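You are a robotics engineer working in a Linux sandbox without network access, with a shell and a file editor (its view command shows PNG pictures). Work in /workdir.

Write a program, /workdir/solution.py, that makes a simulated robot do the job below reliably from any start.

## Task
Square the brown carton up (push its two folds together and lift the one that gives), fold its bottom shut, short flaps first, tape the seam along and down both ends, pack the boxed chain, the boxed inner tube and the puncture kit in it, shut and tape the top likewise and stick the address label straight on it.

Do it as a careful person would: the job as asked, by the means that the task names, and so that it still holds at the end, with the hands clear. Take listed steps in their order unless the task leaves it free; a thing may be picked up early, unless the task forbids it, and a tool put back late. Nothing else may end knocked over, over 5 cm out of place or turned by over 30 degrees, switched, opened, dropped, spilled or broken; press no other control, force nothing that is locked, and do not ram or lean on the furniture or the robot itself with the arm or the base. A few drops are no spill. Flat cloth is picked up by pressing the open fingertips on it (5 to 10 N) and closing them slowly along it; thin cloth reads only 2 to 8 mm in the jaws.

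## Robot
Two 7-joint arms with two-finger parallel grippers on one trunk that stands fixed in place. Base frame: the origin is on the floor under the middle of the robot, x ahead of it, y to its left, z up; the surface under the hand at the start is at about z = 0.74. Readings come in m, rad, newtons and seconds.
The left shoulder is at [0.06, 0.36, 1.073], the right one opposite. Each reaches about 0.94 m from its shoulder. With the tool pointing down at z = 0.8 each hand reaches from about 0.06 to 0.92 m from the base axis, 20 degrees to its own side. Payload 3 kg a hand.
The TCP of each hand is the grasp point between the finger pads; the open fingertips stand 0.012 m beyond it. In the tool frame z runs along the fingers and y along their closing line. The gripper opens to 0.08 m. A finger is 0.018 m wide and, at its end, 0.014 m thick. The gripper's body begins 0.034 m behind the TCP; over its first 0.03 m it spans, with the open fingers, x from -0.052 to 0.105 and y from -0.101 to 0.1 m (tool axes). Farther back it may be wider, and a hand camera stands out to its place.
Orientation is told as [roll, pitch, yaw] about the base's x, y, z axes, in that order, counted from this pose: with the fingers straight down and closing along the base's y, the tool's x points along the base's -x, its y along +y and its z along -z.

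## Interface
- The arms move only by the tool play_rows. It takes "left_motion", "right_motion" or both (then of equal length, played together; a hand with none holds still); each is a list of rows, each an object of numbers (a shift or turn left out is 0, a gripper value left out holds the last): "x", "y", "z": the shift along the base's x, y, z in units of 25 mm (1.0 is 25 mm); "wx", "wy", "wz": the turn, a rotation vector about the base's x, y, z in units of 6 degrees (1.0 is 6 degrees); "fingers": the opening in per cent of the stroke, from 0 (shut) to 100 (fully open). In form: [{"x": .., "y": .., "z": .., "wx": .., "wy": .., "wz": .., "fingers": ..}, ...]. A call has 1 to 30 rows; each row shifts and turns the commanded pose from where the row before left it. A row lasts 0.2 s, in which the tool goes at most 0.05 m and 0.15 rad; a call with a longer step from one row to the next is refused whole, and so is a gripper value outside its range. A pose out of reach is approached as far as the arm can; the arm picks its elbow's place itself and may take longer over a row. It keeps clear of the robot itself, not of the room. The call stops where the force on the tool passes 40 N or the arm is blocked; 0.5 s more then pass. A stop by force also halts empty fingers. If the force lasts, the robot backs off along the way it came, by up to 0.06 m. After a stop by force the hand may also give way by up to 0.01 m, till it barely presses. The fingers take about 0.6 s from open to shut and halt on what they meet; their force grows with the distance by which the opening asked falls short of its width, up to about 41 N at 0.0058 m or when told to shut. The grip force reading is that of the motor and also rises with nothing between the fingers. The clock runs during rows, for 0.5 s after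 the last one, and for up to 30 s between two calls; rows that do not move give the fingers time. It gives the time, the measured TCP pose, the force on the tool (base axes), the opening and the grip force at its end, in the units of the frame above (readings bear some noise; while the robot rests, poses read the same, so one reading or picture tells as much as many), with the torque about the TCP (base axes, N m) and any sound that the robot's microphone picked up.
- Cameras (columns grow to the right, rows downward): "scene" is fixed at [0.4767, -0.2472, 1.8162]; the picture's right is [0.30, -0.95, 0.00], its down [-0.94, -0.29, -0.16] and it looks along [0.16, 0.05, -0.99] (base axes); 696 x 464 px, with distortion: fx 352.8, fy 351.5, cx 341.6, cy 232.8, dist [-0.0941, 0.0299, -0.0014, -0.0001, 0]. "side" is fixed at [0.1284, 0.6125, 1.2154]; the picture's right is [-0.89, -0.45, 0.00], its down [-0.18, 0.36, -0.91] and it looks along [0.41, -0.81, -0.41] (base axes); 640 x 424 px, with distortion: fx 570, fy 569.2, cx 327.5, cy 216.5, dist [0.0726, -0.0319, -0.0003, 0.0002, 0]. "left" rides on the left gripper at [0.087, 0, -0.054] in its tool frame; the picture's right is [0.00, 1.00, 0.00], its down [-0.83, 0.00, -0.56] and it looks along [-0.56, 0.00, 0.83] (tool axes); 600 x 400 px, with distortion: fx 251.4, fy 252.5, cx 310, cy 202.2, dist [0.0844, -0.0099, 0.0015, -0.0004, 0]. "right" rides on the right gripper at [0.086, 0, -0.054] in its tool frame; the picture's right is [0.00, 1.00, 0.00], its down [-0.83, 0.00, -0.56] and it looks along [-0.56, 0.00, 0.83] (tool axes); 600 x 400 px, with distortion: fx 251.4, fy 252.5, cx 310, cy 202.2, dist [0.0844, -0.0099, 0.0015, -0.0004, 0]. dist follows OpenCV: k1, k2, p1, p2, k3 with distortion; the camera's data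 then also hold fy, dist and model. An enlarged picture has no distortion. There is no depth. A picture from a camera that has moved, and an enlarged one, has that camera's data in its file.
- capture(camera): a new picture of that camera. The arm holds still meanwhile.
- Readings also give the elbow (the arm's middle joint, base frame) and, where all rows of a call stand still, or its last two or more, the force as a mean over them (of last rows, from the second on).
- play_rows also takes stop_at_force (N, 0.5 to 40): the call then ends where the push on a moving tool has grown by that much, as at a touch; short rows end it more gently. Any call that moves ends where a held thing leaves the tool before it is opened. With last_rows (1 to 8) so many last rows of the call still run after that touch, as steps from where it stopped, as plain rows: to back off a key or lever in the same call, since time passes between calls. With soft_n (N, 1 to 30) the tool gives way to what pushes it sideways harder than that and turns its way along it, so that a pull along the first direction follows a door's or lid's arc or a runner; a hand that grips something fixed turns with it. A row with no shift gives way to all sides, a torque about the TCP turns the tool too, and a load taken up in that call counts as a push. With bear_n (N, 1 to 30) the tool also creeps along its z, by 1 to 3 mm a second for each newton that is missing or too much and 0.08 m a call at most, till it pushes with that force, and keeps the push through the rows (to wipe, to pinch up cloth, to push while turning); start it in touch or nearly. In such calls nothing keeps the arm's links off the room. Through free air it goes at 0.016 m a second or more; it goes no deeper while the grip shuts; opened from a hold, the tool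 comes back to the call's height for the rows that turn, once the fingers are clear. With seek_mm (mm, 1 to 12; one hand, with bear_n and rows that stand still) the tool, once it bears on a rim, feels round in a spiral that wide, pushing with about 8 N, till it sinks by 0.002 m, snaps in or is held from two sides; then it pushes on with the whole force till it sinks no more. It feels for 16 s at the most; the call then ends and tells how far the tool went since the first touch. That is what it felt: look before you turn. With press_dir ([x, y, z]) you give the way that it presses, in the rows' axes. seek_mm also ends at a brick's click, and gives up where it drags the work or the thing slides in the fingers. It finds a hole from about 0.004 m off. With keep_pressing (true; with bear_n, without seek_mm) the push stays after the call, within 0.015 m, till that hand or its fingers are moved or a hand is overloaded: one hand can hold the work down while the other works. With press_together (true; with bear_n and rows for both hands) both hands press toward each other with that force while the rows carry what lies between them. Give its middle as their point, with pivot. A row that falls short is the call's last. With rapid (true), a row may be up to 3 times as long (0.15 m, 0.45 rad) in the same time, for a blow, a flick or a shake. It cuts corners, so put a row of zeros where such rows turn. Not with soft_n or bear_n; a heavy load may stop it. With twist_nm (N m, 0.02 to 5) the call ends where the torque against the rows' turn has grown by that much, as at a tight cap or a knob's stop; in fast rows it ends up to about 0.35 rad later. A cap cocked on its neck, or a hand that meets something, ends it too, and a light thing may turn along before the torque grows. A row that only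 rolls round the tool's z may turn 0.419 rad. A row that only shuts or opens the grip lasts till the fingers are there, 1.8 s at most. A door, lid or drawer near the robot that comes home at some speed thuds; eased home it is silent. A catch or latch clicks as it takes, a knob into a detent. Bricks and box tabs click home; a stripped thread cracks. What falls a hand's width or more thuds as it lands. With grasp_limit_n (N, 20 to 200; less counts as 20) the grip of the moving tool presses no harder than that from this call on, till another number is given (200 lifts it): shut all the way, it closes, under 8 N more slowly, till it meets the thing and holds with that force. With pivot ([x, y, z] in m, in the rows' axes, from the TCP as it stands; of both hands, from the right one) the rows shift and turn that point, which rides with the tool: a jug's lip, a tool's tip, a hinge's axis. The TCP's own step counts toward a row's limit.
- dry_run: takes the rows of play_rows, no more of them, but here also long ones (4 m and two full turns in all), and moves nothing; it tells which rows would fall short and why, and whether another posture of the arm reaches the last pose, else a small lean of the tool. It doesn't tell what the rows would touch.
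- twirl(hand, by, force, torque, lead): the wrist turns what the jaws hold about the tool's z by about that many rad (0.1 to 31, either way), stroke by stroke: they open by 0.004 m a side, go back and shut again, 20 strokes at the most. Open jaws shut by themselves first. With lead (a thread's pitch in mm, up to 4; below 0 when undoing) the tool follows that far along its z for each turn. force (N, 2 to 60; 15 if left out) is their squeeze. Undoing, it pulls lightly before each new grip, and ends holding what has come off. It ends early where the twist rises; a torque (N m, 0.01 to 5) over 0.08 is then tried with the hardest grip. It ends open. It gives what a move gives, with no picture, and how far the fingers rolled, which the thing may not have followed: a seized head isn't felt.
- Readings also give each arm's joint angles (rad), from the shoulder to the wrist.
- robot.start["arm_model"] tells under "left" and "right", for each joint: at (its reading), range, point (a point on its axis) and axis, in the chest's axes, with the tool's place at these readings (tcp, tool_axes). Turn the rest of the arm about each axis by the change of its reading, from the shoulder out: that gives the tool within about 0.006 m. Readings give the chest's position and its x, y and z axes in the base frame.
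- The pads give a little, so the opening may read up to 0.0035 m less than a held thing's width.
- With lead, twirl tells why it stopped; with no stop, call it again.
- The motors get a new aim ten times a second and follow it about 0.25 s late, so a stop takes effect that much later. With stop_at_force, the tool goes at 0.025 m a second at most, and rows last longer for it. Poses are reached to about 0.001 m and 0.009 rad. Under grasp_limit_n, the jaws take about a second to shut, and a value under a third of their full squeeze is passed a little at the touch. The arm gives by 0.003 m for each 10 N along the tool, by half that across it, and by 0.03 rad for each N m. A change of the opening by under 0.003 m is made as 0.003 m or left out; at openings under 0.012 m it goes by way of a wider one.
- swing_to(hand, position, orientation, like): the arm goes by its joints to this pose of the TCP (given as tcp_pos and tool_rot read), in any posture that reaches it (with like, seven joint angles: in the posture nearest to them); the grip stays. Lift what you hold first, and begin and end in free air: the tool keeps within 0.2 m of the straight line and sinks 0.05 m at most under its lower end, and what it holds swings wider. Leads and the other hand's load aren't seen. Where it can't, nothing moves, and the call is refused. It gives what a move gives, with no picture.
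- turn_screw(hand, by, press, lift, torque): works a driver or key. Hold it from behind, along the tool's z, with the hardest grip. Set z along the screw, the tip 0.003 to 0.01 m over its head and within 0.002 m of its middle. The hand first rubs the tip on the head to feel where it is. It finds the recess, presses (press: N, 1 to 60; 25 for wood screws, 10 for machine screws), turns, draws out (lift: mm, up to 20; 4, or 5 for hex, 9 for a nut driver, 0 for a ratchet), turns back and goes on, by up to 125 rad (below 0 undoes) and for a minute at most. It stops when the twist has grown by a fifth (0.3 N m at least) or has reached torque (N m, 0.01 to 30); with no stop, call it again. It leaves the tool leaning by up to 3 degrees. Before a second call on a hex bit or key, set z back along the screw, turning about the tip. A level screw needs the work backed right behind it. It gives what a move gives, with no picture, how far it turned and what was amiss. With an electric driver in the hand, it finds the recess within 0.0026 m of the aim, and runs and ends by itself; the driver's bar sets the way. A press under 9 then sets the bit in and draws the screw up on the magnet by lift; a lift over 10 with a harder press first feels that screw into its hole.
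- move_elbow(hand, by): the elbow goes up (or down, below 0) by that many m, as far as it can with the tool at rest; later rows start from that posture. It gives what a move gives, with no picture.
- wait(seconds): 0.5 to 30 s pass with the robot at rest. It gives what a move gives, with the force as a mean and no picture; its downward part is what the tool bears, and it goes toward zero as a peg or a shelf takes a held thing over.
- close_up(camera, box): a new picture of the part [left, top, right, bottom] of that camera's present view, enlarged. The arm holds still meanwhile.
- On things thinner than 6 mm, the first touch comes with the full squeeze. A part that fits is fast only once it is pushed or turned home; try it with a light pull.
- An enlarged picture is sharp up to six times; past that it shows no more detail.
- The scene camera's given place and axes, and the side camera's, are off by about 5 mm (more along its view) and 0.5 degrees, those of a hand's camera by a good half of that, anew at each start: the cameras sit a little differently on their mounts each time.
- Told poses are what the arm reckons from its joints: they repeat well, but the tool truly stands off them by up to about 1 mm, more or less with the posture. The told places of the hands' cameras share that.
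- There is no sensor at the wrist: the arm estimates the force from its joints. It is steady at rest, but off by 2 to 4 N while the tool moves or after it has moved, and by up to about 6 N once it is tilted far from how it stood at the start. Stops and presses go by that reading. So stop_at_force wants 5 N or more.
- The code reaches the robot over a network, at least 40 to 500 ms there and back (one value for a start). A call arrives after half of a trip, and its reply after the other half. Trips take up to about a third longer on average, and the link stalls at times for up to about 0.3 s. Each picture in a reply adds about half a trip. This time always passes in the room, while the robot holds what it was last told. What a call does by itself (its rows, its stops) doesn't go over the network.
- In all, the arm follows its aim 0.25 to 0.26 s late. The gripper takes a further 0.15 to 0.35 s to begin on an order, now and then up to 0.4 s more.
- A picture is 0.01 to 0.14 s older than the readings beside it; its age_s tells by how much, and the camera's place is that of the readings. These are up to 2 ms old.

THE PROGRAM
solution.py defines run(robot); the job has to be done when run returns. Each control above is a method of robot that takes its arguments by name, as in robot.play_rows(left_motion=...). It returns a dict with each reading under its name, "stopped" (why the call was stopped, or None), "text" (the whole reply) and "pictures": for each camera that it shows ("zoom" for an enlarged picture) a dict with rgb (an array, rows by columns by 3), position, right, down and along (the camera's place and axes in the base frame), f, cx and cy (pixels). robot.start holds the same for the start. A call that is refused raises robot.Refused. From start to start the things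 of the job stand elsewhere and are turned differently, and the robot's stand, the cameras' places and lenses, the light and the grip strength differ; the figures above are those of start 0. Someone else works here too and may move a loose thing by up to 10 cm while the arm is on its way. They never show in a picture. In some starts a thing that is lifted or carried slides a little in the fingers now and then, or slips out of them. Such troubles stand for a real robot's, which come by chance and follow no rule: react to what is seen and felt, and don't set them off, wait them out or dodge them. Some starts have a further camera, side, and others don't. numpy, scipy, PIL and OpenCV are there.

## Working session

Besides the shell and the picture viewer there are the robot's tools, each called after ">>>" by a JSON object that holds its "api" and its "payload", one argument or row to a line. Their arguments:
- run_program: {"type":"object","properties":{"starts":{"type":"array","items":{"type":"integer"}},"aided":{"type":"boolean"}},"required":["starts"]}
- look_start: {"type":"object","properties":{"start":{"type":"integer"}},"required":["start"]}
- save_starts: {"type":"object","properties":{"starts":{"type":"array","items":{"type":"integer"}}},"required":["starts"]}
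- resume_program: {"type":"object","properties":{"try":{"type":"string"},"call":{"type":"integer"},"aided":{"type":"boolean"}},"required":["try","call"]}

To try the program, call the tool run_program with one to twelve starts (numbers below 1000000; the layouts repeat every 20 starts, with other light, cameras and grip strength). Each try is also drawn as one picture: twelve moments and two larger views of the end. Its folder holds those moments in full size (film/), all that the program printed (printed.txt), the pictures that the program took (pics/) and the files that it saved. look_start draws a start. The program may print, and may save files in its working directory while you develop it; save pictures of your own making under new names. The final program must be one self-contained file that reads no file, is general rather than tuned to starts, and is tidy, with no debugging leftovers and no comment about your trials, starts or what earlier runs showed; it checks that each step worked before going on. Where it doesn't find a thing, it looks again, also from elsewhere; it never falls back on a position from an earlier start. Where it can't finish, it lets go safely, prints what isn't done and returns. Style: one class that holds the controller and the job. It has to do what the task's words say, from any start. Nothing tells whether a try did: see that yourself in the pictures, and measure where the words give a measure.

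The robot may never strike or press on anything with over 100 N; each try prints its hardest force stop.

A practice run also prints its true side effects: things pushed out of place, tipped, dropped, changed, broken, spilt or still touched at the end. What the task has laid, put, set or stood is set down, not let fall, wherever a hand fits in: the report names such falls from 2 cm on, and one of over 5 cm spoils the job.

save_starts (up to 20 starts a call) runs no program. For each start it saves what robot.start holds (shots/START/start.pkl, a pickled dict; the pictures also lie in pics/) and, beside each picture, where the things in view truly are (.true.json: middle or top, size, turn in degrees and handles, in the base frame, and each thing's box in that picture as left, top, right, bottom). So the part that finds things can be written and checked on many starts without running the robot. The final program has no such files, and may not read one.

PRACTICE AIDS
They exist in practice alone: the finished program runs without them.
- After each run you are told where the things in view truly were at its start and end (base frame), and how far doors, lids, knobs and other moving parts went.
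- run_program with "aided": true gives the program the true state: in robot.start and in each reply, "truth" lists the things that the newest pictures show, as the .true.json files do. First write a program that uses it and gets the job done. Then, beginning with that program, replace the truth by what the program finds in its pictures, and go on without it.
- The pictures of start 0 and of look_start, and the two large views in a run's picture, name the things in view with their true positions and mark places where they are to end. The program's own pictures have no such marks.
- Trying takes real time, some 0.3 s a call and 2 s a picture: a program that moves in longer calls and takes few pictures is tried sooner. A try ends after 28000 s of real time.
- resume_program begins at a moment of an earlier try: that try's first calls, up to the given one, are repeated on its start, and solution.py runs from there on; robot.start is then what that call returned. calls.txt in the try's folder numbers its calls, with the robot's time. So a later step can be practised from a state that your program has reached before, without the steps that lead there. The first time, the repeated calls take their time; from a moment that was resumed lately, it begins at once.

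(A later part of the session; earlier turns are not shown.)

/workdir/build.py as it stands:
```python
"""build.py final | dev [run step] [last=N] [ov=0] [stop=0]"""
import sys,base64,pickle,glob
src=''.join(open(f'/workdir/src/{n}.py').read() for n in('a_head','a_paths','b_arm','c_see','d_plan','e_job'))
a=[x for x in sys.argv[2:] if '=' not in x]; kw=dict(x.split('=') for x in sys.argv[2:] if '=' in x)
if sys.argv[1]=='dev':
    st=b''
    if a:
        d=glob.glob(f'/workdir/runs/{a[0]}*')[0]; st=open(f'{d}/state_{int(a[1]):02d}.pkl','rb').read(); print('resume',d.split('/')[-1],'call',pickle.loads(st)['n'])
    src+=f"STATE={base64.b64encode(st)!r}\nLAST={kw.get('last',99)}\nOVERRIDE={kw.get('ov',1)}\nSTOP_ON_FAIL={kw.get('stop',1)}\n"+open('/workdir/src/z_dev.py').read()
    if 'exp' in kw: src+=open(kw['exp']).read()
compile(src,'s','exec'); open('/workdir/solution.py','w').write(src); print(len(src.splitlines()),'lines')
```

>>> {"api": "run_program", "payload": {
  "starts": [105,33,20],
  "aided": true
}}

```text
start 105: the program ran to its end; ended at 78 s after 30 calls; force stops 0; side effects: parcel label is still touched; picture: runs/079_start105/film.png
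truly, at the start (base frame, m): brown carton middle [0.452, -0.154, 0.742], turned -108.0 degrees; boxed chain middle [0.447, 0.174, 0.757], turned 6.0 degrees; brown carton inside top [0.414, -0.142, 0.818], turned -108.0 degrees; boxed inner tube middle [0.439, 0.253, 0.766], turned 6.0 degrees; puncture kit middle [0.455, 0.094, 0.756], turned 6.0 degrees; address label middle [0.68, -0.368, 0.815], turned -79.0 degrees; label feeder middle [0.705, -0.363, 0.777], turned -79.0 degrees; order tray middle [0.447, 0.174, 0.747], turned -84.0 degrees; brown carton back top flap middle [0.486, -0.323, 0.751], turned to 0.0 degrees (shut 90.0, open 0.0); folded orange t-shirt middle [0.71, 0.257, 0.771], turned -89.0 degrees; brown carton front top flap middle [0.532, -0.18, 0.742], turned to 0.0 degrees (shut 90.0, open 0.0); brown carton right top flap middle [0.472, -0.355, 0.744], turned to -0.0 degrees (shut 90.0, open 0.0); brown carton left top flap middle [0.539, -0.145, 0.748], turned to 0.0 degrees (shut 90.0, open 0.0); folded orange t-shirt middle [0.718, 0.262, 0.75], turned -91.0 degrees; brown carton back wall middle [0.406, -0.297, 0.751], turned to 178.0 degrees (shut 90.0, open 0.0); brown carton right wall middle [0.395, -0.331, 0.744], turned to 2.0 degrees (shut 90.0, open 0.0)
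truly, at the end (base frame, m): brown carton middle [0.452, -0.154, 0.742], turned -108.0 degrees; boxed chain middle [0.447, 0.174, 0.757], turned 6.0 degrees; brown carton inside top [0.414, -0.142, 0.818], turned -108.0 degrees; boxed inner tube middle [0.439, 0.253, 0.766], turned 6.0 degrees; puncture kit middle [0.455, 0.094, 0.756], turned 6.0 degrees; address label middle [0.679, -0.368, 0.927], turned -78.0 degrees; label feeder middle [0.705, -0.363, 0.777], turned -79.0 degrees; brown carton back top flap middle [0.486, -0.323, 0.751], turned to 0.0 degrees (shut 90.0, open 0.0); brown carton right top flap middle [0.472, -0.355, 0.744], turned to -0.0 degrees (shut 90.0, open 0.0); brown carton front top flap middle [0.532, -0.18, 0.742], turned to 0.0 degrees (shut 90.0, open 0.0); brown carton back wall middle [0.406, -0.297, 0.751], turned to 178.0 degrees (shut 90.0, open 0.0); brown carton left top flap middle [0.539, -0.145, 0.748], turned to 0.0 degrees (shut 90.0, open 0.0); brown carton right wall middle [0.395, -0.331, 0.744], turned to 2.0 degrees (shut 90.0, open 0.0); folded blue shorts middle [0.711, -0.66, 0.764], turned -89.0 degrees; folded blue shorts middle [0.717, -0.654, 0.748], turned -91.0 degrees; red tape gun middle [0.408, -0.563, 0.769], turned -86.0 degrees
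truly, parts that move: brown carton back top flap turns from 90 (shut) to 0 (open) degrees: 0 at the start, 0 to 0 on the way, 0 at the end; brown carton front top flap turns from 90 (shut) to 0 (open) degrees: 0 at the start, 0 to 0 on the way, 0 at the end; brown carton right top flap turns from 90 (shut) to 0 (open) degrees: -0 at the start, -0 to -0 on the way, -0 at the end; brown carton left top flap turns from 90 (shut) to 0 (open) degrees: 0 at the start, 0 to 0 on the way, 0 at the end; brown carton back wall turns from 90 (shut) to 0 (open) degrees: 178 at the start, 178 to 178 on the way, 178 at the end; brown carton right wall turns from 90 (shut) to 0 (open) degrees: 2 at the start, 2 to 2 on the way, 2 at the end

start 33: the program ran to its end; ended at 73 s after 30 calls; force stops 0; side effects: parcel label is still touched; picture: runs/079_start33/film.png
truly, at the start (base frame, m): brown carton middle [0.564, -0.147, 0.742], turned -89.0 degrees; boxed chain middle [0.539, 0.123, 0.757], turned -9.0 degrees; brown carton inside top [0.524, -0.148, 0.818], turned -89.0 degrees; boxed inner tube middle [0.551, 0.202, 0.766], turned -9.0 degrees; puncture kit middle [0.527, 0.044, 0.756], turned -9.0 degrees; address label middle [0.774, -0.429, 0.815], turned -81.0 degrees; order tray middle [0.539, 0.123, 0.747], turned -99.0 degrees; brown carton back bottom flap middle [0.483, -0.298, 0.751], turned to 0.0 degrees (shut 90.0, open 0.0); brown carton right bottom flap middle [0.487, -0.333, 0.744], turned to -0.0 degrees (shut 90.0, open 0.0); brown carton back wall middle [0.567, -0.297, 0.751], turned to 178.0 degrees (shut 90.0, open 0.0); brown carton right wall middle [0.567, -0.332, 0.744], turned to 2.0 degrees (shut 90.0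, open 0.0); brown carton left wall middle [0.563, -0.112, 0.748], turned to 2.0 degrees (shut 90.0, open 0.0); brown carton left bottom flap middle [0.483, -0.113, 0.748], turned to 0.0 degrees (shut 90.0, open 0.0); brown carton back top flap middle [0.65, -0.295, 0.751], turned to 0.0 degrees (shut 90.0, open 0.0); brown carton left top flap middle [0.643, -0.11, 0.748], turned to 0.0 degrees (shut 90.0, open 0.0); brown carton right top flap middle [0.647, -0.33, 0.744], turned to -0.0 degrees (shut 90.0, open 0.0)
truly, at the end (base frame, m): brown carton middle [0.564, -0.147, 0.742], turned -89.0 degrees; boxed chain middle [0.539, 0.123, 0.757], turned -9.0 degrees; brown carton inside top [0.524, -0.148, 0.818], turned -89.0 degrees; boxed inner tube middle [0.551, 0.202, 0.766], turned -9.0 degrees; puncture kit middle [0.527, 0.044, 0.756], turned -9.0 degrees; address label middle [0.772, -0.429, 0.928], turned -81.0 degrees; label feeder middle [0.799, -0.425, 0.777], turned -81.0 degrees; brown carton right top flap middle [0.647, -0.33, 0.744], turned to -0.0 degrees (shut 90.0, open 0.0); brown carton back top flap middle [0.65, -0.295, 0.751], turned to 0.0 degrees (shut 90.0, open 0.0); brown carton right wall middle [0.567, -0.332, 0.744], turned to 2.0 degrees (shut 90.0, open 0.0); brown carton back wall middle [0.567, -0.297, 0.751], turned to 178.0 degrees (shut 90.0, open 0.0); red tape gun middle [0.538, -0.601, 0.769], turned -76.0 degrees; folded blue shorts middle [0.811, -0.71, 0.764], turned -89.0 degrees; folded blue shorts middle [0.817, -0.704, 0.748], turned -91.0 degrees; brown carton right bottom flap middle [0.487, -0.333, 0.744], turned to -0.0 degrees (shut 90.0, open 0.0); brown carton back bottom flap middle [0.483, -0.298,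 0.751], turned to 0.0 degrees (shut 90.0, open 0.0)
truly, parts that move: brown carton back bottom flap turns from 90 (shut) to 0 (open) degrees: 0 at the start, 0 to 0 on the way, 0 at the end; brown carton right bottom flap turns from 90 (shut) to 0 (open) degrees: -0 at the start, -0 to -0 on the way, -0 at the end; brown carton back wall turns from 90 (shut) to 0 (open) degrees: 178 at the start, 178 to 178 on the way, 178 at the end; brown carton right wall turns from 90 (shut) to 0 (open) degrees: 2 at the start, 2 to 2 on the way, 2 at the end; brown carton left wall turns from 90 (shut) to 0 (open) degrees: 2 at the start, 2 to 2 on the way, 2 at the end; brown carton left bottom flap turns from 90 (shut) to 0 (open) degrees: 0 at the start, 0 to 0 on the way, 0 at the end; brown carton back top flap turns from 90 (shut) to 0 (open) degrees: 0 at the start, 0 to 0 on the way, 0 at the end; brown carton left top flap turns from 90 (shut) to 0 (open) degrees: 0 at the start, 0 to 0 on the way, 0 at the end

start 20: the program ran to its end; ended at 78 s after 30 calls; force stops 0; side effects: parcel label is still touched; picture: runs/079_start20/film.png
truly, at the start (base frame, m): brown carton middle [0.511, -0.184, 0.742], turned -100.0 degrees; boxed chain middle [0.505, 0.109, 0.757], turned -4.0 degrees; brown carton inside top [0.472, -0.177, 0.819], turned -100.0 degrees; boxed inner tube middle [0.51, 0.189, 0.766], turned -4.0 degrees; puncture kit middle [0.499, 0.03, 0.756], turned -4.0 degrees; address label middle [0.719, -0.411, 0.815], turned -76.0 degrees; order tray middle [0.505, 0.109, 0.747], turned -94.0 degrees; folded orange t-shirt middle [0.76, 0.207, 0.771], turned -89.0 degrees; brown carton back wall middle [0.484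, -0.331, 0.751], turned to 178.0 degrees (shut 90.0, open 0.0); brown carton right wall middle [0.478, -0.366, 0.744], turned to 2.0 degrees (shut 90.0, open 0.0); brown carton right top flap middle [0.556, -0.38, 0.744], turned to -0.0 degrees (shut 90.0, open 0.0); folded orange t-shirt middle [0.768, 0.212, 0.75], turned -91.0 degrees; brown carton back top flap middle [0.567, -0.346, 0.751], turned to 0.0 degrees (shut 90.0, open 0.0); brown carton right bottom flap middle [0.399, -0.352, 0.744], turned to -0.0 degrees (shut 90.0, open 0.0); brown carton back bottom flap middle [0.402, -0.316, 0.751], turned to 0.0 degrees (shut 90.0, open 0.0); red tape gun middle [0.461, -0.561, 0.769], turned -88.0 degrees
truly, at the end (base frame, m): brown carton middle [0.511, -0.184, 0.742], turned -100.0 degrees; boxed chain middle [0.505, 0.109, 0.757], turned -4.0 degrees; brown carton inside top [0.472, -0.177, 0.819], turned -100.0 degrees; boxed inner tube middle [0.51, 0.189, 0.766], turned -4.0 degrees; puncture kit middle [0.499, 0.03, 0.756], turned -4.0 degrees; address label middle [0.718, -0.412, 0.927], turned -76.0 degrees; label feeder middle [0.744, -0.405, 0.777], turned -76.0 degrees; brown carton back top flap middle [0.567, -0.346, 0.751], turned to 0.0 degrees (shut 90.0, open 0.0); brown carton right top flap middle [0.556, -0.38, 0.744], turned to -0.0 degrees (shut 90.0, open 0.0); brown carton back wall middle [0.484, -0.331, 0.751], turned to 178.0 degrees (shut 90.0, open 0.0); brown carton right wall middle [0.478, -0.366, 0.744], turned to 2.0 degrees (shut 90.0, open 0.0); brown carton front top flap middle [0.594, -0.199, 0.742], turned to 0.0 degrees (shut 90.0, open 0.0); red tape gun middle [0.461, -0.561, 0.769], turned -88.0 degrees;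 brown carton left top flap middle [0.596, -0.164, 0.749], turned to 0.0 degrees (shut 90.0, open 0.0); folded blue shorts middle [0.761, -0.71, 0.764], turned -89.0 degrees; folded blue shorts middle [0.767, -0.704, 0.748], turned -91.0 degrees
truly, parts that move: brown carton back wall turns from 90 (shut) to 0 (open) degrees: 178 at the start, 178 to 178 on the way, 178 at the end; brown carton right wall turns from 90 (shut) to 0 (open) degrees: 2 at the start, 2 to 2 on the way, 2 at the end; brown carton right top flap turns from 90 (shut) to 0 (open) degrees: -0 at the start, -0 to -0 on the way, -0 at the end; brown carton back top flap turns from 90 (shut) to 0 (open) degrees: 0 at the start, 0 to 0 on the way, 0 at the end; brown carton right bottom flap turns from 90 (shut) to 0 (open) degrees: -0 at the start, -0 to -0 on the way, -0 at the end; brown carton back bottom flap turns from 90 (shut) to 0 (open) degrees: 0 at the start, 0 to 0 on the way, 0 at the end; brown carton front top flap turns from 90 (shut) to 0 (open) degrees: 0 at the start, 0 to 0 on the way, 0 at the end; brown carton left top flap turns from 90 (shut) to 0 (open) degrees: 0 at the start, 0 to 0 on the way, 0 at the end
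```

```bash
cd /workdir; for d in runs/079_*; do echo $d; grep -v "^   \|END" $d/log.txt; done; python3 build.py dev ov=0 exp=e_new.py
```

```text
runs/079_start105
k0 [ 1.9 -1.  -0.9] gap 0.04 lag [-0.1 -0.5 -0.1] [0.68, -0.368, 0.815] 0 None
k1 [ 0.5 -1.1  0.2] gap 0.04 lag [-0.3  0.3  0.7] [0.68, -0.368, 0.815] 0 None
k2 [-6.8 -0.4 -1.3] gap 0.0406 lag [-2.6 -0.2  1. ] [0.68, -0.368, 0.819] 0 None
g0.034 [ 0.6 -0.1 -0.8] gap 0.0335 lag [ 0.4 -0.5  0.4] [0.685, -0.367, 0.82] 6 None
g0.028 [ 0.6  0.2 -0.5] gap 0.0286 lag [ 0.1 -0.6  0.5] [0.685, -0.367, 0.821] 5 None
g0.022 [ 0.6  0.1 -0.5] gap 0.0226 lag [ 0.1 -0.6  0.5] [0.686, -0.367, 0.823] 7 None
g0.016 [ 0.6  0.1 -0.5] gap 0.0164 lag [ 0.1 -0.6  0.5] [0.686, -0.367, 0.825] 9 None
g0 [1.7 0.1 0.1] gap 0.0003 lag [ 0.1 -0.5  0.7] [0.686, -0.366, 0.829] 0 None
up [ 1.  -1.  -1.7] gap 0.0003 lag [ 0.2 -0.6  1.2] [0.679, -0.368, 0.927] 55 None
in hand [ 33.    0.4 -44.7] 0.6900711059570312
runs/079_start20
k0 [-0.6  2.1  1.4] gap 0.0399 lag [-0.3 -0.3  1. ] [0.719, -0.411, 0.815] 0 None
k1 [-1.1  2.2  3. ] gap 0.0399 lag [-0.2 -1.   0.1] [0.719, -0.411, 0.815] 0 None
k2 [-9.3  3.2  0.3] gap 0.0411 lag [-3.  -1.   1.1] [0.72, -0.411, 0.819] 0 None
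g0.034 [-0.7  1.9  1.1] gap 0.0342 lag [-0.3 -0.9  0.3] [0.724, -0.41, 0.82] 4 None
g0.028 [-0.4  2.8  0.2] gap 0.0281 lag [-0.3 -0.9  0.2] [0.724, -0.41, 0.822] 5 None
g0.022 [-0.3  2.8  0.1] gap 0.0221 lag [-0.3 -0.9  0.2] [0.725, -0.41, 0.823] 7 None
g0.016 [-0.4  2.8  0.1] gap 0.0162 lag [-0.3 -0.9  0.2] [0.725, -0.41, 0.825] 9 None
g0 [-0.3  1.3  0. ] gap 0.0003 lag [-0.3 -0.9  0.2] [0.725, -0.41, 0.829] 0 None
up [-0.6  1.7  0.4] gap 0.0003 lag [-0.  -1.6  0.9] [0.718, -0.412, 0.927] 56 None
in hand [ 32.1   2.2 -44.4] -0.0362396240234375
runs/079_start33
k0 [ 1.1  1.2 -0.8] gap 0.04 lag [ 0.6 -0.1 -0.2] [0.774, -0.429, 0.815] 0 None
k1 [ 0.3  2.3 -2.1] gap 0.04 lag [ 0.5 -0.5 -0.2] [0.774, -0.429, 0.815] 0 None
k2 [-4.7  2.2 -0.6] gap 0.0406 lag [-1.5  0.   0.2] [0.774, -0.429, 0.819] 0 None
g0.034 [ 0.5  2.5 -1.2] gap 0.0344 lag [ 0.4 -0.7  0.4] [0.778, -0.429, 0.82] 5 None
g0.028 [ 0.6  1.5 -2.1] gap 0.0284 lag [ 0.3 -0.7  0.3] [0.778, -0.429, 0.822] 6 None
g0.022 [ 0.5  1.4 -2.1] gap 0.0224 lag [ 0.3 -0.7  0.3] [0.779, -0.429, 0.824] 7 None
g0.016 [ 0.6  1.4 -2. ] gap 0.0164 lag [ 0.3 -0.7  0.3] [0.779, -0.429, 0.825] 10 None
g0 [ 0.6  1.9 -2. ] gap 0.0004 lag [ 0.4 -0.4  0.2] [0.779, -0.429, 0.829] 1 None
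up [ 1.3  1.4 -1.8] gap 0.0004 lag [0.2 0.  1.3] [0.772, -0.43, 0.928] 55 None
in hand [ 31.7  -0.8 -43.8] 0.25383758544921875
1925 lines
```

>>> {"api": "run_program", "payload": {
  "starts": [105,33,20],
  "aided": true
}}

```text
start 105: the program ran to its end; ended at 77 s after 30 calls; force stops 0; side effects: parcel label is still touched; picture: runs/080_start105/film.png
truly, at the start (base frame, m): brown carton middle [0.452, -0.154, 0.742], turned -108.0 degrees; boxed chain middle [0.447, 0.174, 0.757], turned 6.0 degrees; brown carton inside top [0.414, -0.142, 0.818], turned -108.0 degrees; boxed inner tube middle [0.439, 0.253, 0.766], turned 6.0 degrees; puncture kit middle [0.455, 0.094, 0.756], turned 6.0 degrees; address label middle [0.68, -0.368, 0.815], turned -79.0 degrees; label feeder middle [0.705, -0.363, 0.777], turned -79.0 degrees; order tray middle [0.447, 0.174, 0.747], turned -84.0 degrees; brown carton back top flap middle [0.486, -0.323, 0.751], turned to 0.0 degrees (shut 90.0, open 0.0); folded orange t-shirt middle [0.71, 0.257, 0.771], turned -89.0 degrees; brown carton front top flap middle [0.532, -0.18, 0.742], turned to 0.0 degrees (shut 90.0, open 0.0); brown carton right top flap middle [0.472, -0.355, 0.744], turned to -0.0 degrees (shut 90.0, open 0.0); brown carton left top flap middle [0.539, -0.145, 0.748], turned to 0.0 degrees (shut 90.0, open 0.0); folded orange t-shirt middle [0.718, 0.262, 0.75], turned -91.0 degrees; brown carton back wall middle [0.406, -0.297, 0.751], turned to 178.0 degrees (shut 90.0, open 0.0); brown carton right wall middle [0.395, -0.331, 0.744], turned to 2.0 degrees (shut 90.0, open 0.0)
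truly, at the end (base frame, m): brown carton middle [0.452, -0.154, 0.742], turned -108.0 degrees; boxed chain middle [0.447, 0.174, 0.757], turned 6.0 degrees; brown carton inside top [0.414, -0.142, 0.818], turned -108.0 degrees; boxed inner tube middle [0.439, 0.253, 0.766], turned 6.0 degrees; puncture kit middle [0.455, 0.094, 0.756], turned 6.0 degrees; address label middle [0.678, -0.369, 0.928], turned -80.0 degrees; label feeder middle [0.705, -0.363, 0.777], turned -79.0 degrees; brown carton back top flap middle [0.486, -0.323, 0.751], turned to 0.0 degrees (shut 90.0, open 0.0); brown carton right top flap middle [0.472, -0.355, 0.744], turned to -0.0 degrees (shut 90.0, open 0.0); brown carton front top flap middle [0.532, -0.18, 0.742], turned to 0.0 degrees (shut 90.0, open 0.0); brown carton back wall middle [0.406, -0.297, 0.751], turned to 178.0 degrees (shut 90.0, open 0.0); brown carton left top flap middle [0.539, -0.145, 0.748], turned to 0.0 degrees (shut 90.0, open 0.0); brown carton right wall middle [0.395, -0.331, 0.744], turned to 2.0 degrees (shut 90.0, open 0.0); folded blue shorts middle [0.711, -0.66, 0.764], turned -89.0 degrees; folded blue shorts middle [0.717, -0.654, 0.748], turned -91.0 degrees; red tape gun middle [0.408, -0.563, 0.769], turned -86.0 degrees
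truly, parts that move: brown carton back top flap turns from 90 (shut) to 0 (open) degrees: 0 at the start, 0 to 0 on the way, 0 at the end; brown carton front top flap turns from 90 (shut) to 0 (open) degrees: 0 at the start, 0 to 0 on the way, 0 at the end; brown carton right top flap turns from 90 (shut) to 0 (open) degrees: -0 at the start, -0 to -0 on the way, -0 at the end; brown carton left top flap turns from 90 (shut) to 0 (open) degrees: 0 at the start, 0 to 0 on the way, 0 at the end; brown carton back wall turns from 90 (shut) to 0 (open) degrees: 178 at the start, 178 to 178 on the way, 178 at the end; brown carton right wall turns from 90 (shut) to 0 (open) degrees: 2 at the start, 2 to 2 on the way, 2 at the end

start 33: the program ran to its end; ended at 73 s after 30 calls; force stops 0; side effects: parcel label is still touched; picture: runs/080_start33/film.png
truly, at the start (base frame, m): brown carton middle [0.564, -0.147, 0.742], turned -89.0 degrees; boxed chain middle [0.539, 0.123, 0.757], turned -9.0 degrees; brown carton inside top [0.524, -0.148, 0.818], turned -89.0 degrees; boxed inner tube middle [0.551, 0.202, 0.766], turned -9.0 degrees; puncture kit middle [0.527, 0.044, 0.756], turned -9.0 degrees; address label middle [0.774, -0.429, 0.815], turned -81.0 degrees; order tray middle [0.539, 0.123, 0.747], turned -99.0 degrees; brown carton back bottom flap middle [0.483, -0.298, 0.751], turned to 0.0 degrees (shut 90.0, open 0.0); brown carton right bottom flap middle [0.487, -0.333, 0.744], turned to -0.0 degrees (shut 90.0, open 0.0); brown carton back wall middle [0.567, -0.297, 0.751], turned to 178.0 degrees (shut 90.0, open 0.0); brown carton right wall middle [0.567, -0.332, 0.744], turned to 2.0 degrees (shut 90.0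, open 0.0); brown carton left wall middle [0.563, -0.112, 0.748], turned to 2.0 degrees (shut 90.0, open 0.0); brown carton left bottom flap middle [0.483, -0.113, 0.748], turned to 0.0 degrees (shut 90.0, open 0.0); brown carton back top flap middle [0.65, -0.295, 0.751], turned to 0.0 degrees (shut 90.0, open 0.0); brown carton left top flap middle [0.643, -0.11, 0.748], turned to 0.0 degrees (shut 90.0, open 0.0); brown carton right top flap middle [0.647, -0.33, 0.744], turned to -0.0 degrees (shut 90.0, open 0.0)
truly, at the end (base frame, m): brown carton middle [0.564, -0.147, 0.742], turned -89.0 degrees; boxed chain middle [0.539, 0.123, 0.757], turned -9.0 degrees; brown carton inside top [0.524, -0.148, 0.818], turned -89.0 degrees; boxed inner tube middle [0.551, 0.202, 0.766], turned -9.0 degrees; puncture kit middle [0.527, 0.044, 0.756], turned -9.0 degrees; address label middle [0.772, -0.43, 0.928], turned -81.0 degrees; label feeder middle [0.8, -0.425, 0.777], turned -81.0 degrees; brown carton right top flap middle [0.647, -0.33, 0.744], turned to -0.0 degrees (shut 90.0, open 0.0); brown carton back top flap middle [0.65, -0.295, 0.751], turned to 0.0 degrees (shut 90.0, open 0.0); brown carton right wall middle [0.567, -0.332, 0.744], turned to 2.0 degrees (shut 90.0, open 0.0); brown carton back wall middle [0.567, -0.297, 0.751], turned to 178.0 degrees (shut 90.0, open 0.0); red tape gun middle [0.538, -0.601, 0.769], turned -76.0 degrees; folded blue shorts middle [0.811, -0.71, 0.764], turned -89.0 degrees; folded blue shorts middle [0.817, -0.704, 0.748], turned -91.0 degrees; brown carton right bottom flap middle [0.487, -0.333, 0.744], turned to -0.0 degrees (shut 90.0, open 0.0); brown carton back bottom flap middle [0.483, -0.298, 0.751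], turned to 0.0 degrees (shut 90.0, open 0.0)
truly, parts that move: brown carton back bottom flap turns from 90 (shut) to 0 (open) degrees: 0 at the start, 0 to 0 on the way, 0 at the end; brown carton right bottom flap turns from 90 (shut) to 0 (open) degrees: -0 at the start, -0 to -0 on the way, -0 at the end; brown carton back wall turns from 90 (shut) to 0 (open) degrees: 178 at the start, 178 to 178 on the way, 178 at the end; brown carton right wall turns from 90 (shut) to 0 (open) degrees: 2 at the start, 2 to 2 on the way, 2 at the end; brown carton left wall turns from 90 (shut) to 0 (open) degrees: 2 at the start, 2 to 2 on the way, 2 at the end; brown carton left bottom flap turns from 90 (shut) to 0 (open) degrees: 0 at the start, 0 to 0 on the way, 0 at the end; brown carton back top flap turns from 90 (shut) to 0 (open) degrees: 0 at the start, 0 to 0 on the way, 0 at the end; brown carton left top flap turns from 90 (shut) to 0 (open) degrees: 0 at the start, 0 to 0 on the way, 0 at the end

start 20: the program ran to its end; ended at 76 s after 30 calls; force stops 0; side effects: parcel label is still touched; picture: runs/080_start20/film.png
truly, at the start (base frame, m): brown carton middle [0.511, -0.184, 0.742], turned -100.0 degrees; boxed chain middle [0.505, 0.109, 0.757], turned -4.0 degrees; brown carton inside top [0.472, -0.177, 0.819], turned -100.0 degrees; boxed inner tube middle [0.51, 0.189, 0.766], turned -4.0 degrees; puncture kit middle [0.499, 0.03, 0.756], turned -4.0 degrees; address label middle [0.719, -0.411, 0.815], turned -76.0 degrees; order tray middle [0.505, 0.109, 0.747], turned -94.0 degrees; folded orange t-shirt middle [0.76, 0.207, 0.771], turned -89.0 degrees; brown carton back wall middle [0.484, -0.331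, 0.751], turned to 178.0 degrees (shut 90.0, open 0.0); brown carton right wall middle [0.478, -0.366, 0.744], turned to 2.0 degrees (shut 90.0, open 0.0); brown carton right top flap middle [0.556, -0.38, 0.744], turned to -0.0 degrees (shut 90.0, open 0.0); folded orange t-shirt middle [0.768, 0.212, 0.75], turned -91.0 degrees; brown carton back top flap middle [0.567, -0.346, 0.751], turned to 0.0 degrees (shut 90.0, open 0.0); brown carton right bottom flap middle [0.399, -0.352, 0.744], turned to -0.0 degrees (shut 90.0, open 0.0); brown carton back bottom flap middle [0.402, -0.316, 0.751], turned to 0.0 degrees (shut 90.0, open 0.0); red tape gun middle [0.461, -0.561, 0.769], turned -88.0 degrees
truly, at the end (base frame, m): brown carton middle [0.511, -0.184, 0.742], turned -100.0 degrees; boxed chain middle [0.505, 0.109, 0.757], turned -4.0 degrees; brown carton inside top [0.472, -0.177, 0.819], turned -100.0 degrees; boxed inner tube middle [0.51, 0.189, 0.766], turned -4.0 degrees; puncture kit middle [0.499, 0.03, 0.756], turned -4.0 degrees; address label middle [0.717, -0.412, 0.927], turned -76.0 degrees; label feeder middle [0.744, -0.405, 0.777], turned -76.0 degrees; brown carton back top flap middle [0.567, -0.346, 0.751], turned to 0.0 degrees (shut 90.0, open 0.0); brown carton right top flap middle [0.556, -0.38, 0.744], turned to -0.0 degrees (shut 90.0, open 0.0); brown carton back wall middle [0.484, -0.331, 0.751], turned to 178.0 degrees (shut 90.0, open 0.0); brown carton right wall middle [0.478, -0.366, 0.744], turned to 2.0 degrees (shut 90.0, open 0.0); brown carton front top flap middle [0.594, -0.199, 0.742], turned to 0.0 degrees (shut 90.0, open 0.0); red tape gun middle [0.461, -0.561, 0.769], turned -88.0 degrees; brown carton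 left top flap middle [0.596, -0.164, 0.749], turned to 0.0 degrees (shut 90.0, open 0.0); folded blue shorts middle [0.761, -0.71, 0.764], turned -89.0 degrees; folded blue shorts middle [0.767, -0.704, 0.748], turned -91.0 degrees
truly, parts that move: brown carton back wall turns from 90 (shut) to 0 (open) degrees: 178 at the start, 178 to 178 on the way, 178 at the end; brown carton right wall turns from 90 (shut) to 0 (open) degrees: 2 at the start, 2 to 2 on the way, 2 at the end; brown carton right top flap turns from 90 (shut) to 0 (open) degrees: -0 at the start, -0 to -0 on the way, -0 at the end; brown carton back top flap turns from 90 (shut) to 0 (open) degrees: 0 at the start, 0 to 0 on the way, 0 at the end; brown carton right bottom flap turns from 90 (shut) to 0 (open) degrees: -0 at the start, -0 to -0 on the way, -0 at the end; brown carton back bottom flap turns from 90 (shut) to 0 (open) degrees: 0 at the start, 0 to 0 on the way, 0 at the end; brown carton front top flap turns from 90 (shut) to 0 (open) degrees: 0 at the start, 0 to 0 on the way, 0 at the end; brown carton left top flap turns from 90 (shut) to 0 (open) degrees: 0 at the start, 0 to 0 on the way, 0 at the end
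```

```bash
cd /workdir; for d in runs/080_*; do echo $d; grep -v "^   \|END" $d/log.txt; done
```

```text
runs/080_start105
k0 [ 2.  -1.3 -0.6] gap 0.04 lag [-0.   1.1 -0.1] [0.68, -0.368, 0.815] 0 None
k1 [ 0.4 -1.  -0.3] gap 0.04 lag [0.2 0.6 0.6] [0.68, -0.368, 0.815] 0 None
k2 [-1.1 -1.2 -0.2] gap 0.026 lag [-0.3  0.5  0.5] [0.68, -0.368, 0.815] 0 None
k3 [ 0.7 -0.4 -1.4] gap 0.026 lag [0.2 0.8 0.8] [0.68, -0.368, 0.819] 0 None
k4 [ 2.  -0.1 -1.8] gap 0.026 lag [0.  0.8 0.6] [0.682, -0.368, 0.824] 0 None
g0.022 [ 2.   0.  -1.8] gap 0.0221 lag [-0.1  0.9  0.6] [0.682, -0.368, 0.825] 0 None
g0.016 [ 2.   0.  -1.7] gap 0.0161 lag [-0.1  0.9  0.6] [0.683, -0.367, 0.826] 0 None
g0 [ 1.5 -0.2 -1.7] gap 0.0003 lag [-0.2  0.8  0.6] [0.685, -0.367, 0.829] 0 None
up [ 2.  -0.2 -2.7] gap 0.0003 lag [0.4 0.7 0.9] [0.678, -0.368, 0.928] 55 None
in hand [ 32.   -0.9 -43.4] -0.4914703369140625
runs/080_start20
k0 [0.1 1.8 0.9] gap 0.0399 lag [ 0.1  0.6 -0.1] [0.719, -0.411, 0.815] 0 None
k1 [-0.9  2.5  2.9] gap 0.0399 lag [-0.1  0.2 -0.6] [0.719, -0.411, 0.815] 0 None
k2 [-0.5  2.3  2.2] gap 0.026 lag [0.2 0.  0. ] [0.719, -0.411, 0.815] 0 None
k3 [-0.8  2.2 -0.7] gap 0.026 lag [ 0.1  0.4 -0.6] [0.719, -0.411, 0.818] 0 None
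k4 [-0.3  1.9 -1.3] gap 0.026 lag [-0.2  0.1  0. ] [0.721, -0.411, 0.824] 0 None
g0.022 [-0.4  1.9 -1.2] gap 0.0219 lag [-0.2  0.1  0. ] [0.721, -0.411, 0.824] 0 None
g0.016 [-0.5  1.9 -1.3] gap 0.016 lag [-0.3  0.1  0. ] [0.722, -0.411, 0.826] 0 None
g0 [-0.3  2.4 -1.4] gap 0.0003 lag [-0.1  0.  -0.1] [0.724, -0.41, 0.829] 0 None
up [-0.1  2.1 -0.4] gap 0.0003 lag [-0.2 -0.4  0.5] [0.717, -0.412, 0.928] 55 None
in hand [ 31.5   1.3 -43. ] -0.6379845095979988
runs/080_start33
k0 [ 0.7  2.2 -1.4] gap 0.04 lag [0.5 0.  0.3] [0.774, -0.429, 0.815] 0 None
k1 [ 0.7  2.1 -2.1] gap 0.04 lag [ 0.1  0.8 -0.1] [0.774, -0.429, 0.815] 0 None
k2 [ 1.1  1.3 -2.1] gap 0.026 lag [ 0.1  0.2 -0.1] [0.774, -0.429, 0.815] 0 None
k3 [ 1.   0.8 -2.4] gap 0.026 lag [0.  0.4 0.5] [0.774, -0.429, 0.818] 0 None
k4 [ 0.3  1.9 -1.9] gap 0.026 lag [0.1 0.6 0.3] [0.776, -0.429, 0.824] 0 None
g0.022 [ 0.2  1.4 -2.2] gap 0.022 lag [-0.1  0.2  0.3] [0.776, -0.429, 0.824] 0 None
g0.016 [ 0.4  1.4 -2.2] gap 0.016 lag [-0.1  0.2  0.3] [0.777, -0.429, 0.826] 0 None
g0 [ 0.7  1.7 -2.4] gap 0.0004 lag [-0.   0.3  0.4] [0.779, -0.429, 0.829] 0 None
up [ 1.2  1.  -2. ] gap 0.0004 lag [-0.2  0.7  0.9] [0.772, -0.43, 0.928] 56 None
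in hand [ 32.1  -1.8 -43.4] 0.11934661865234375
```

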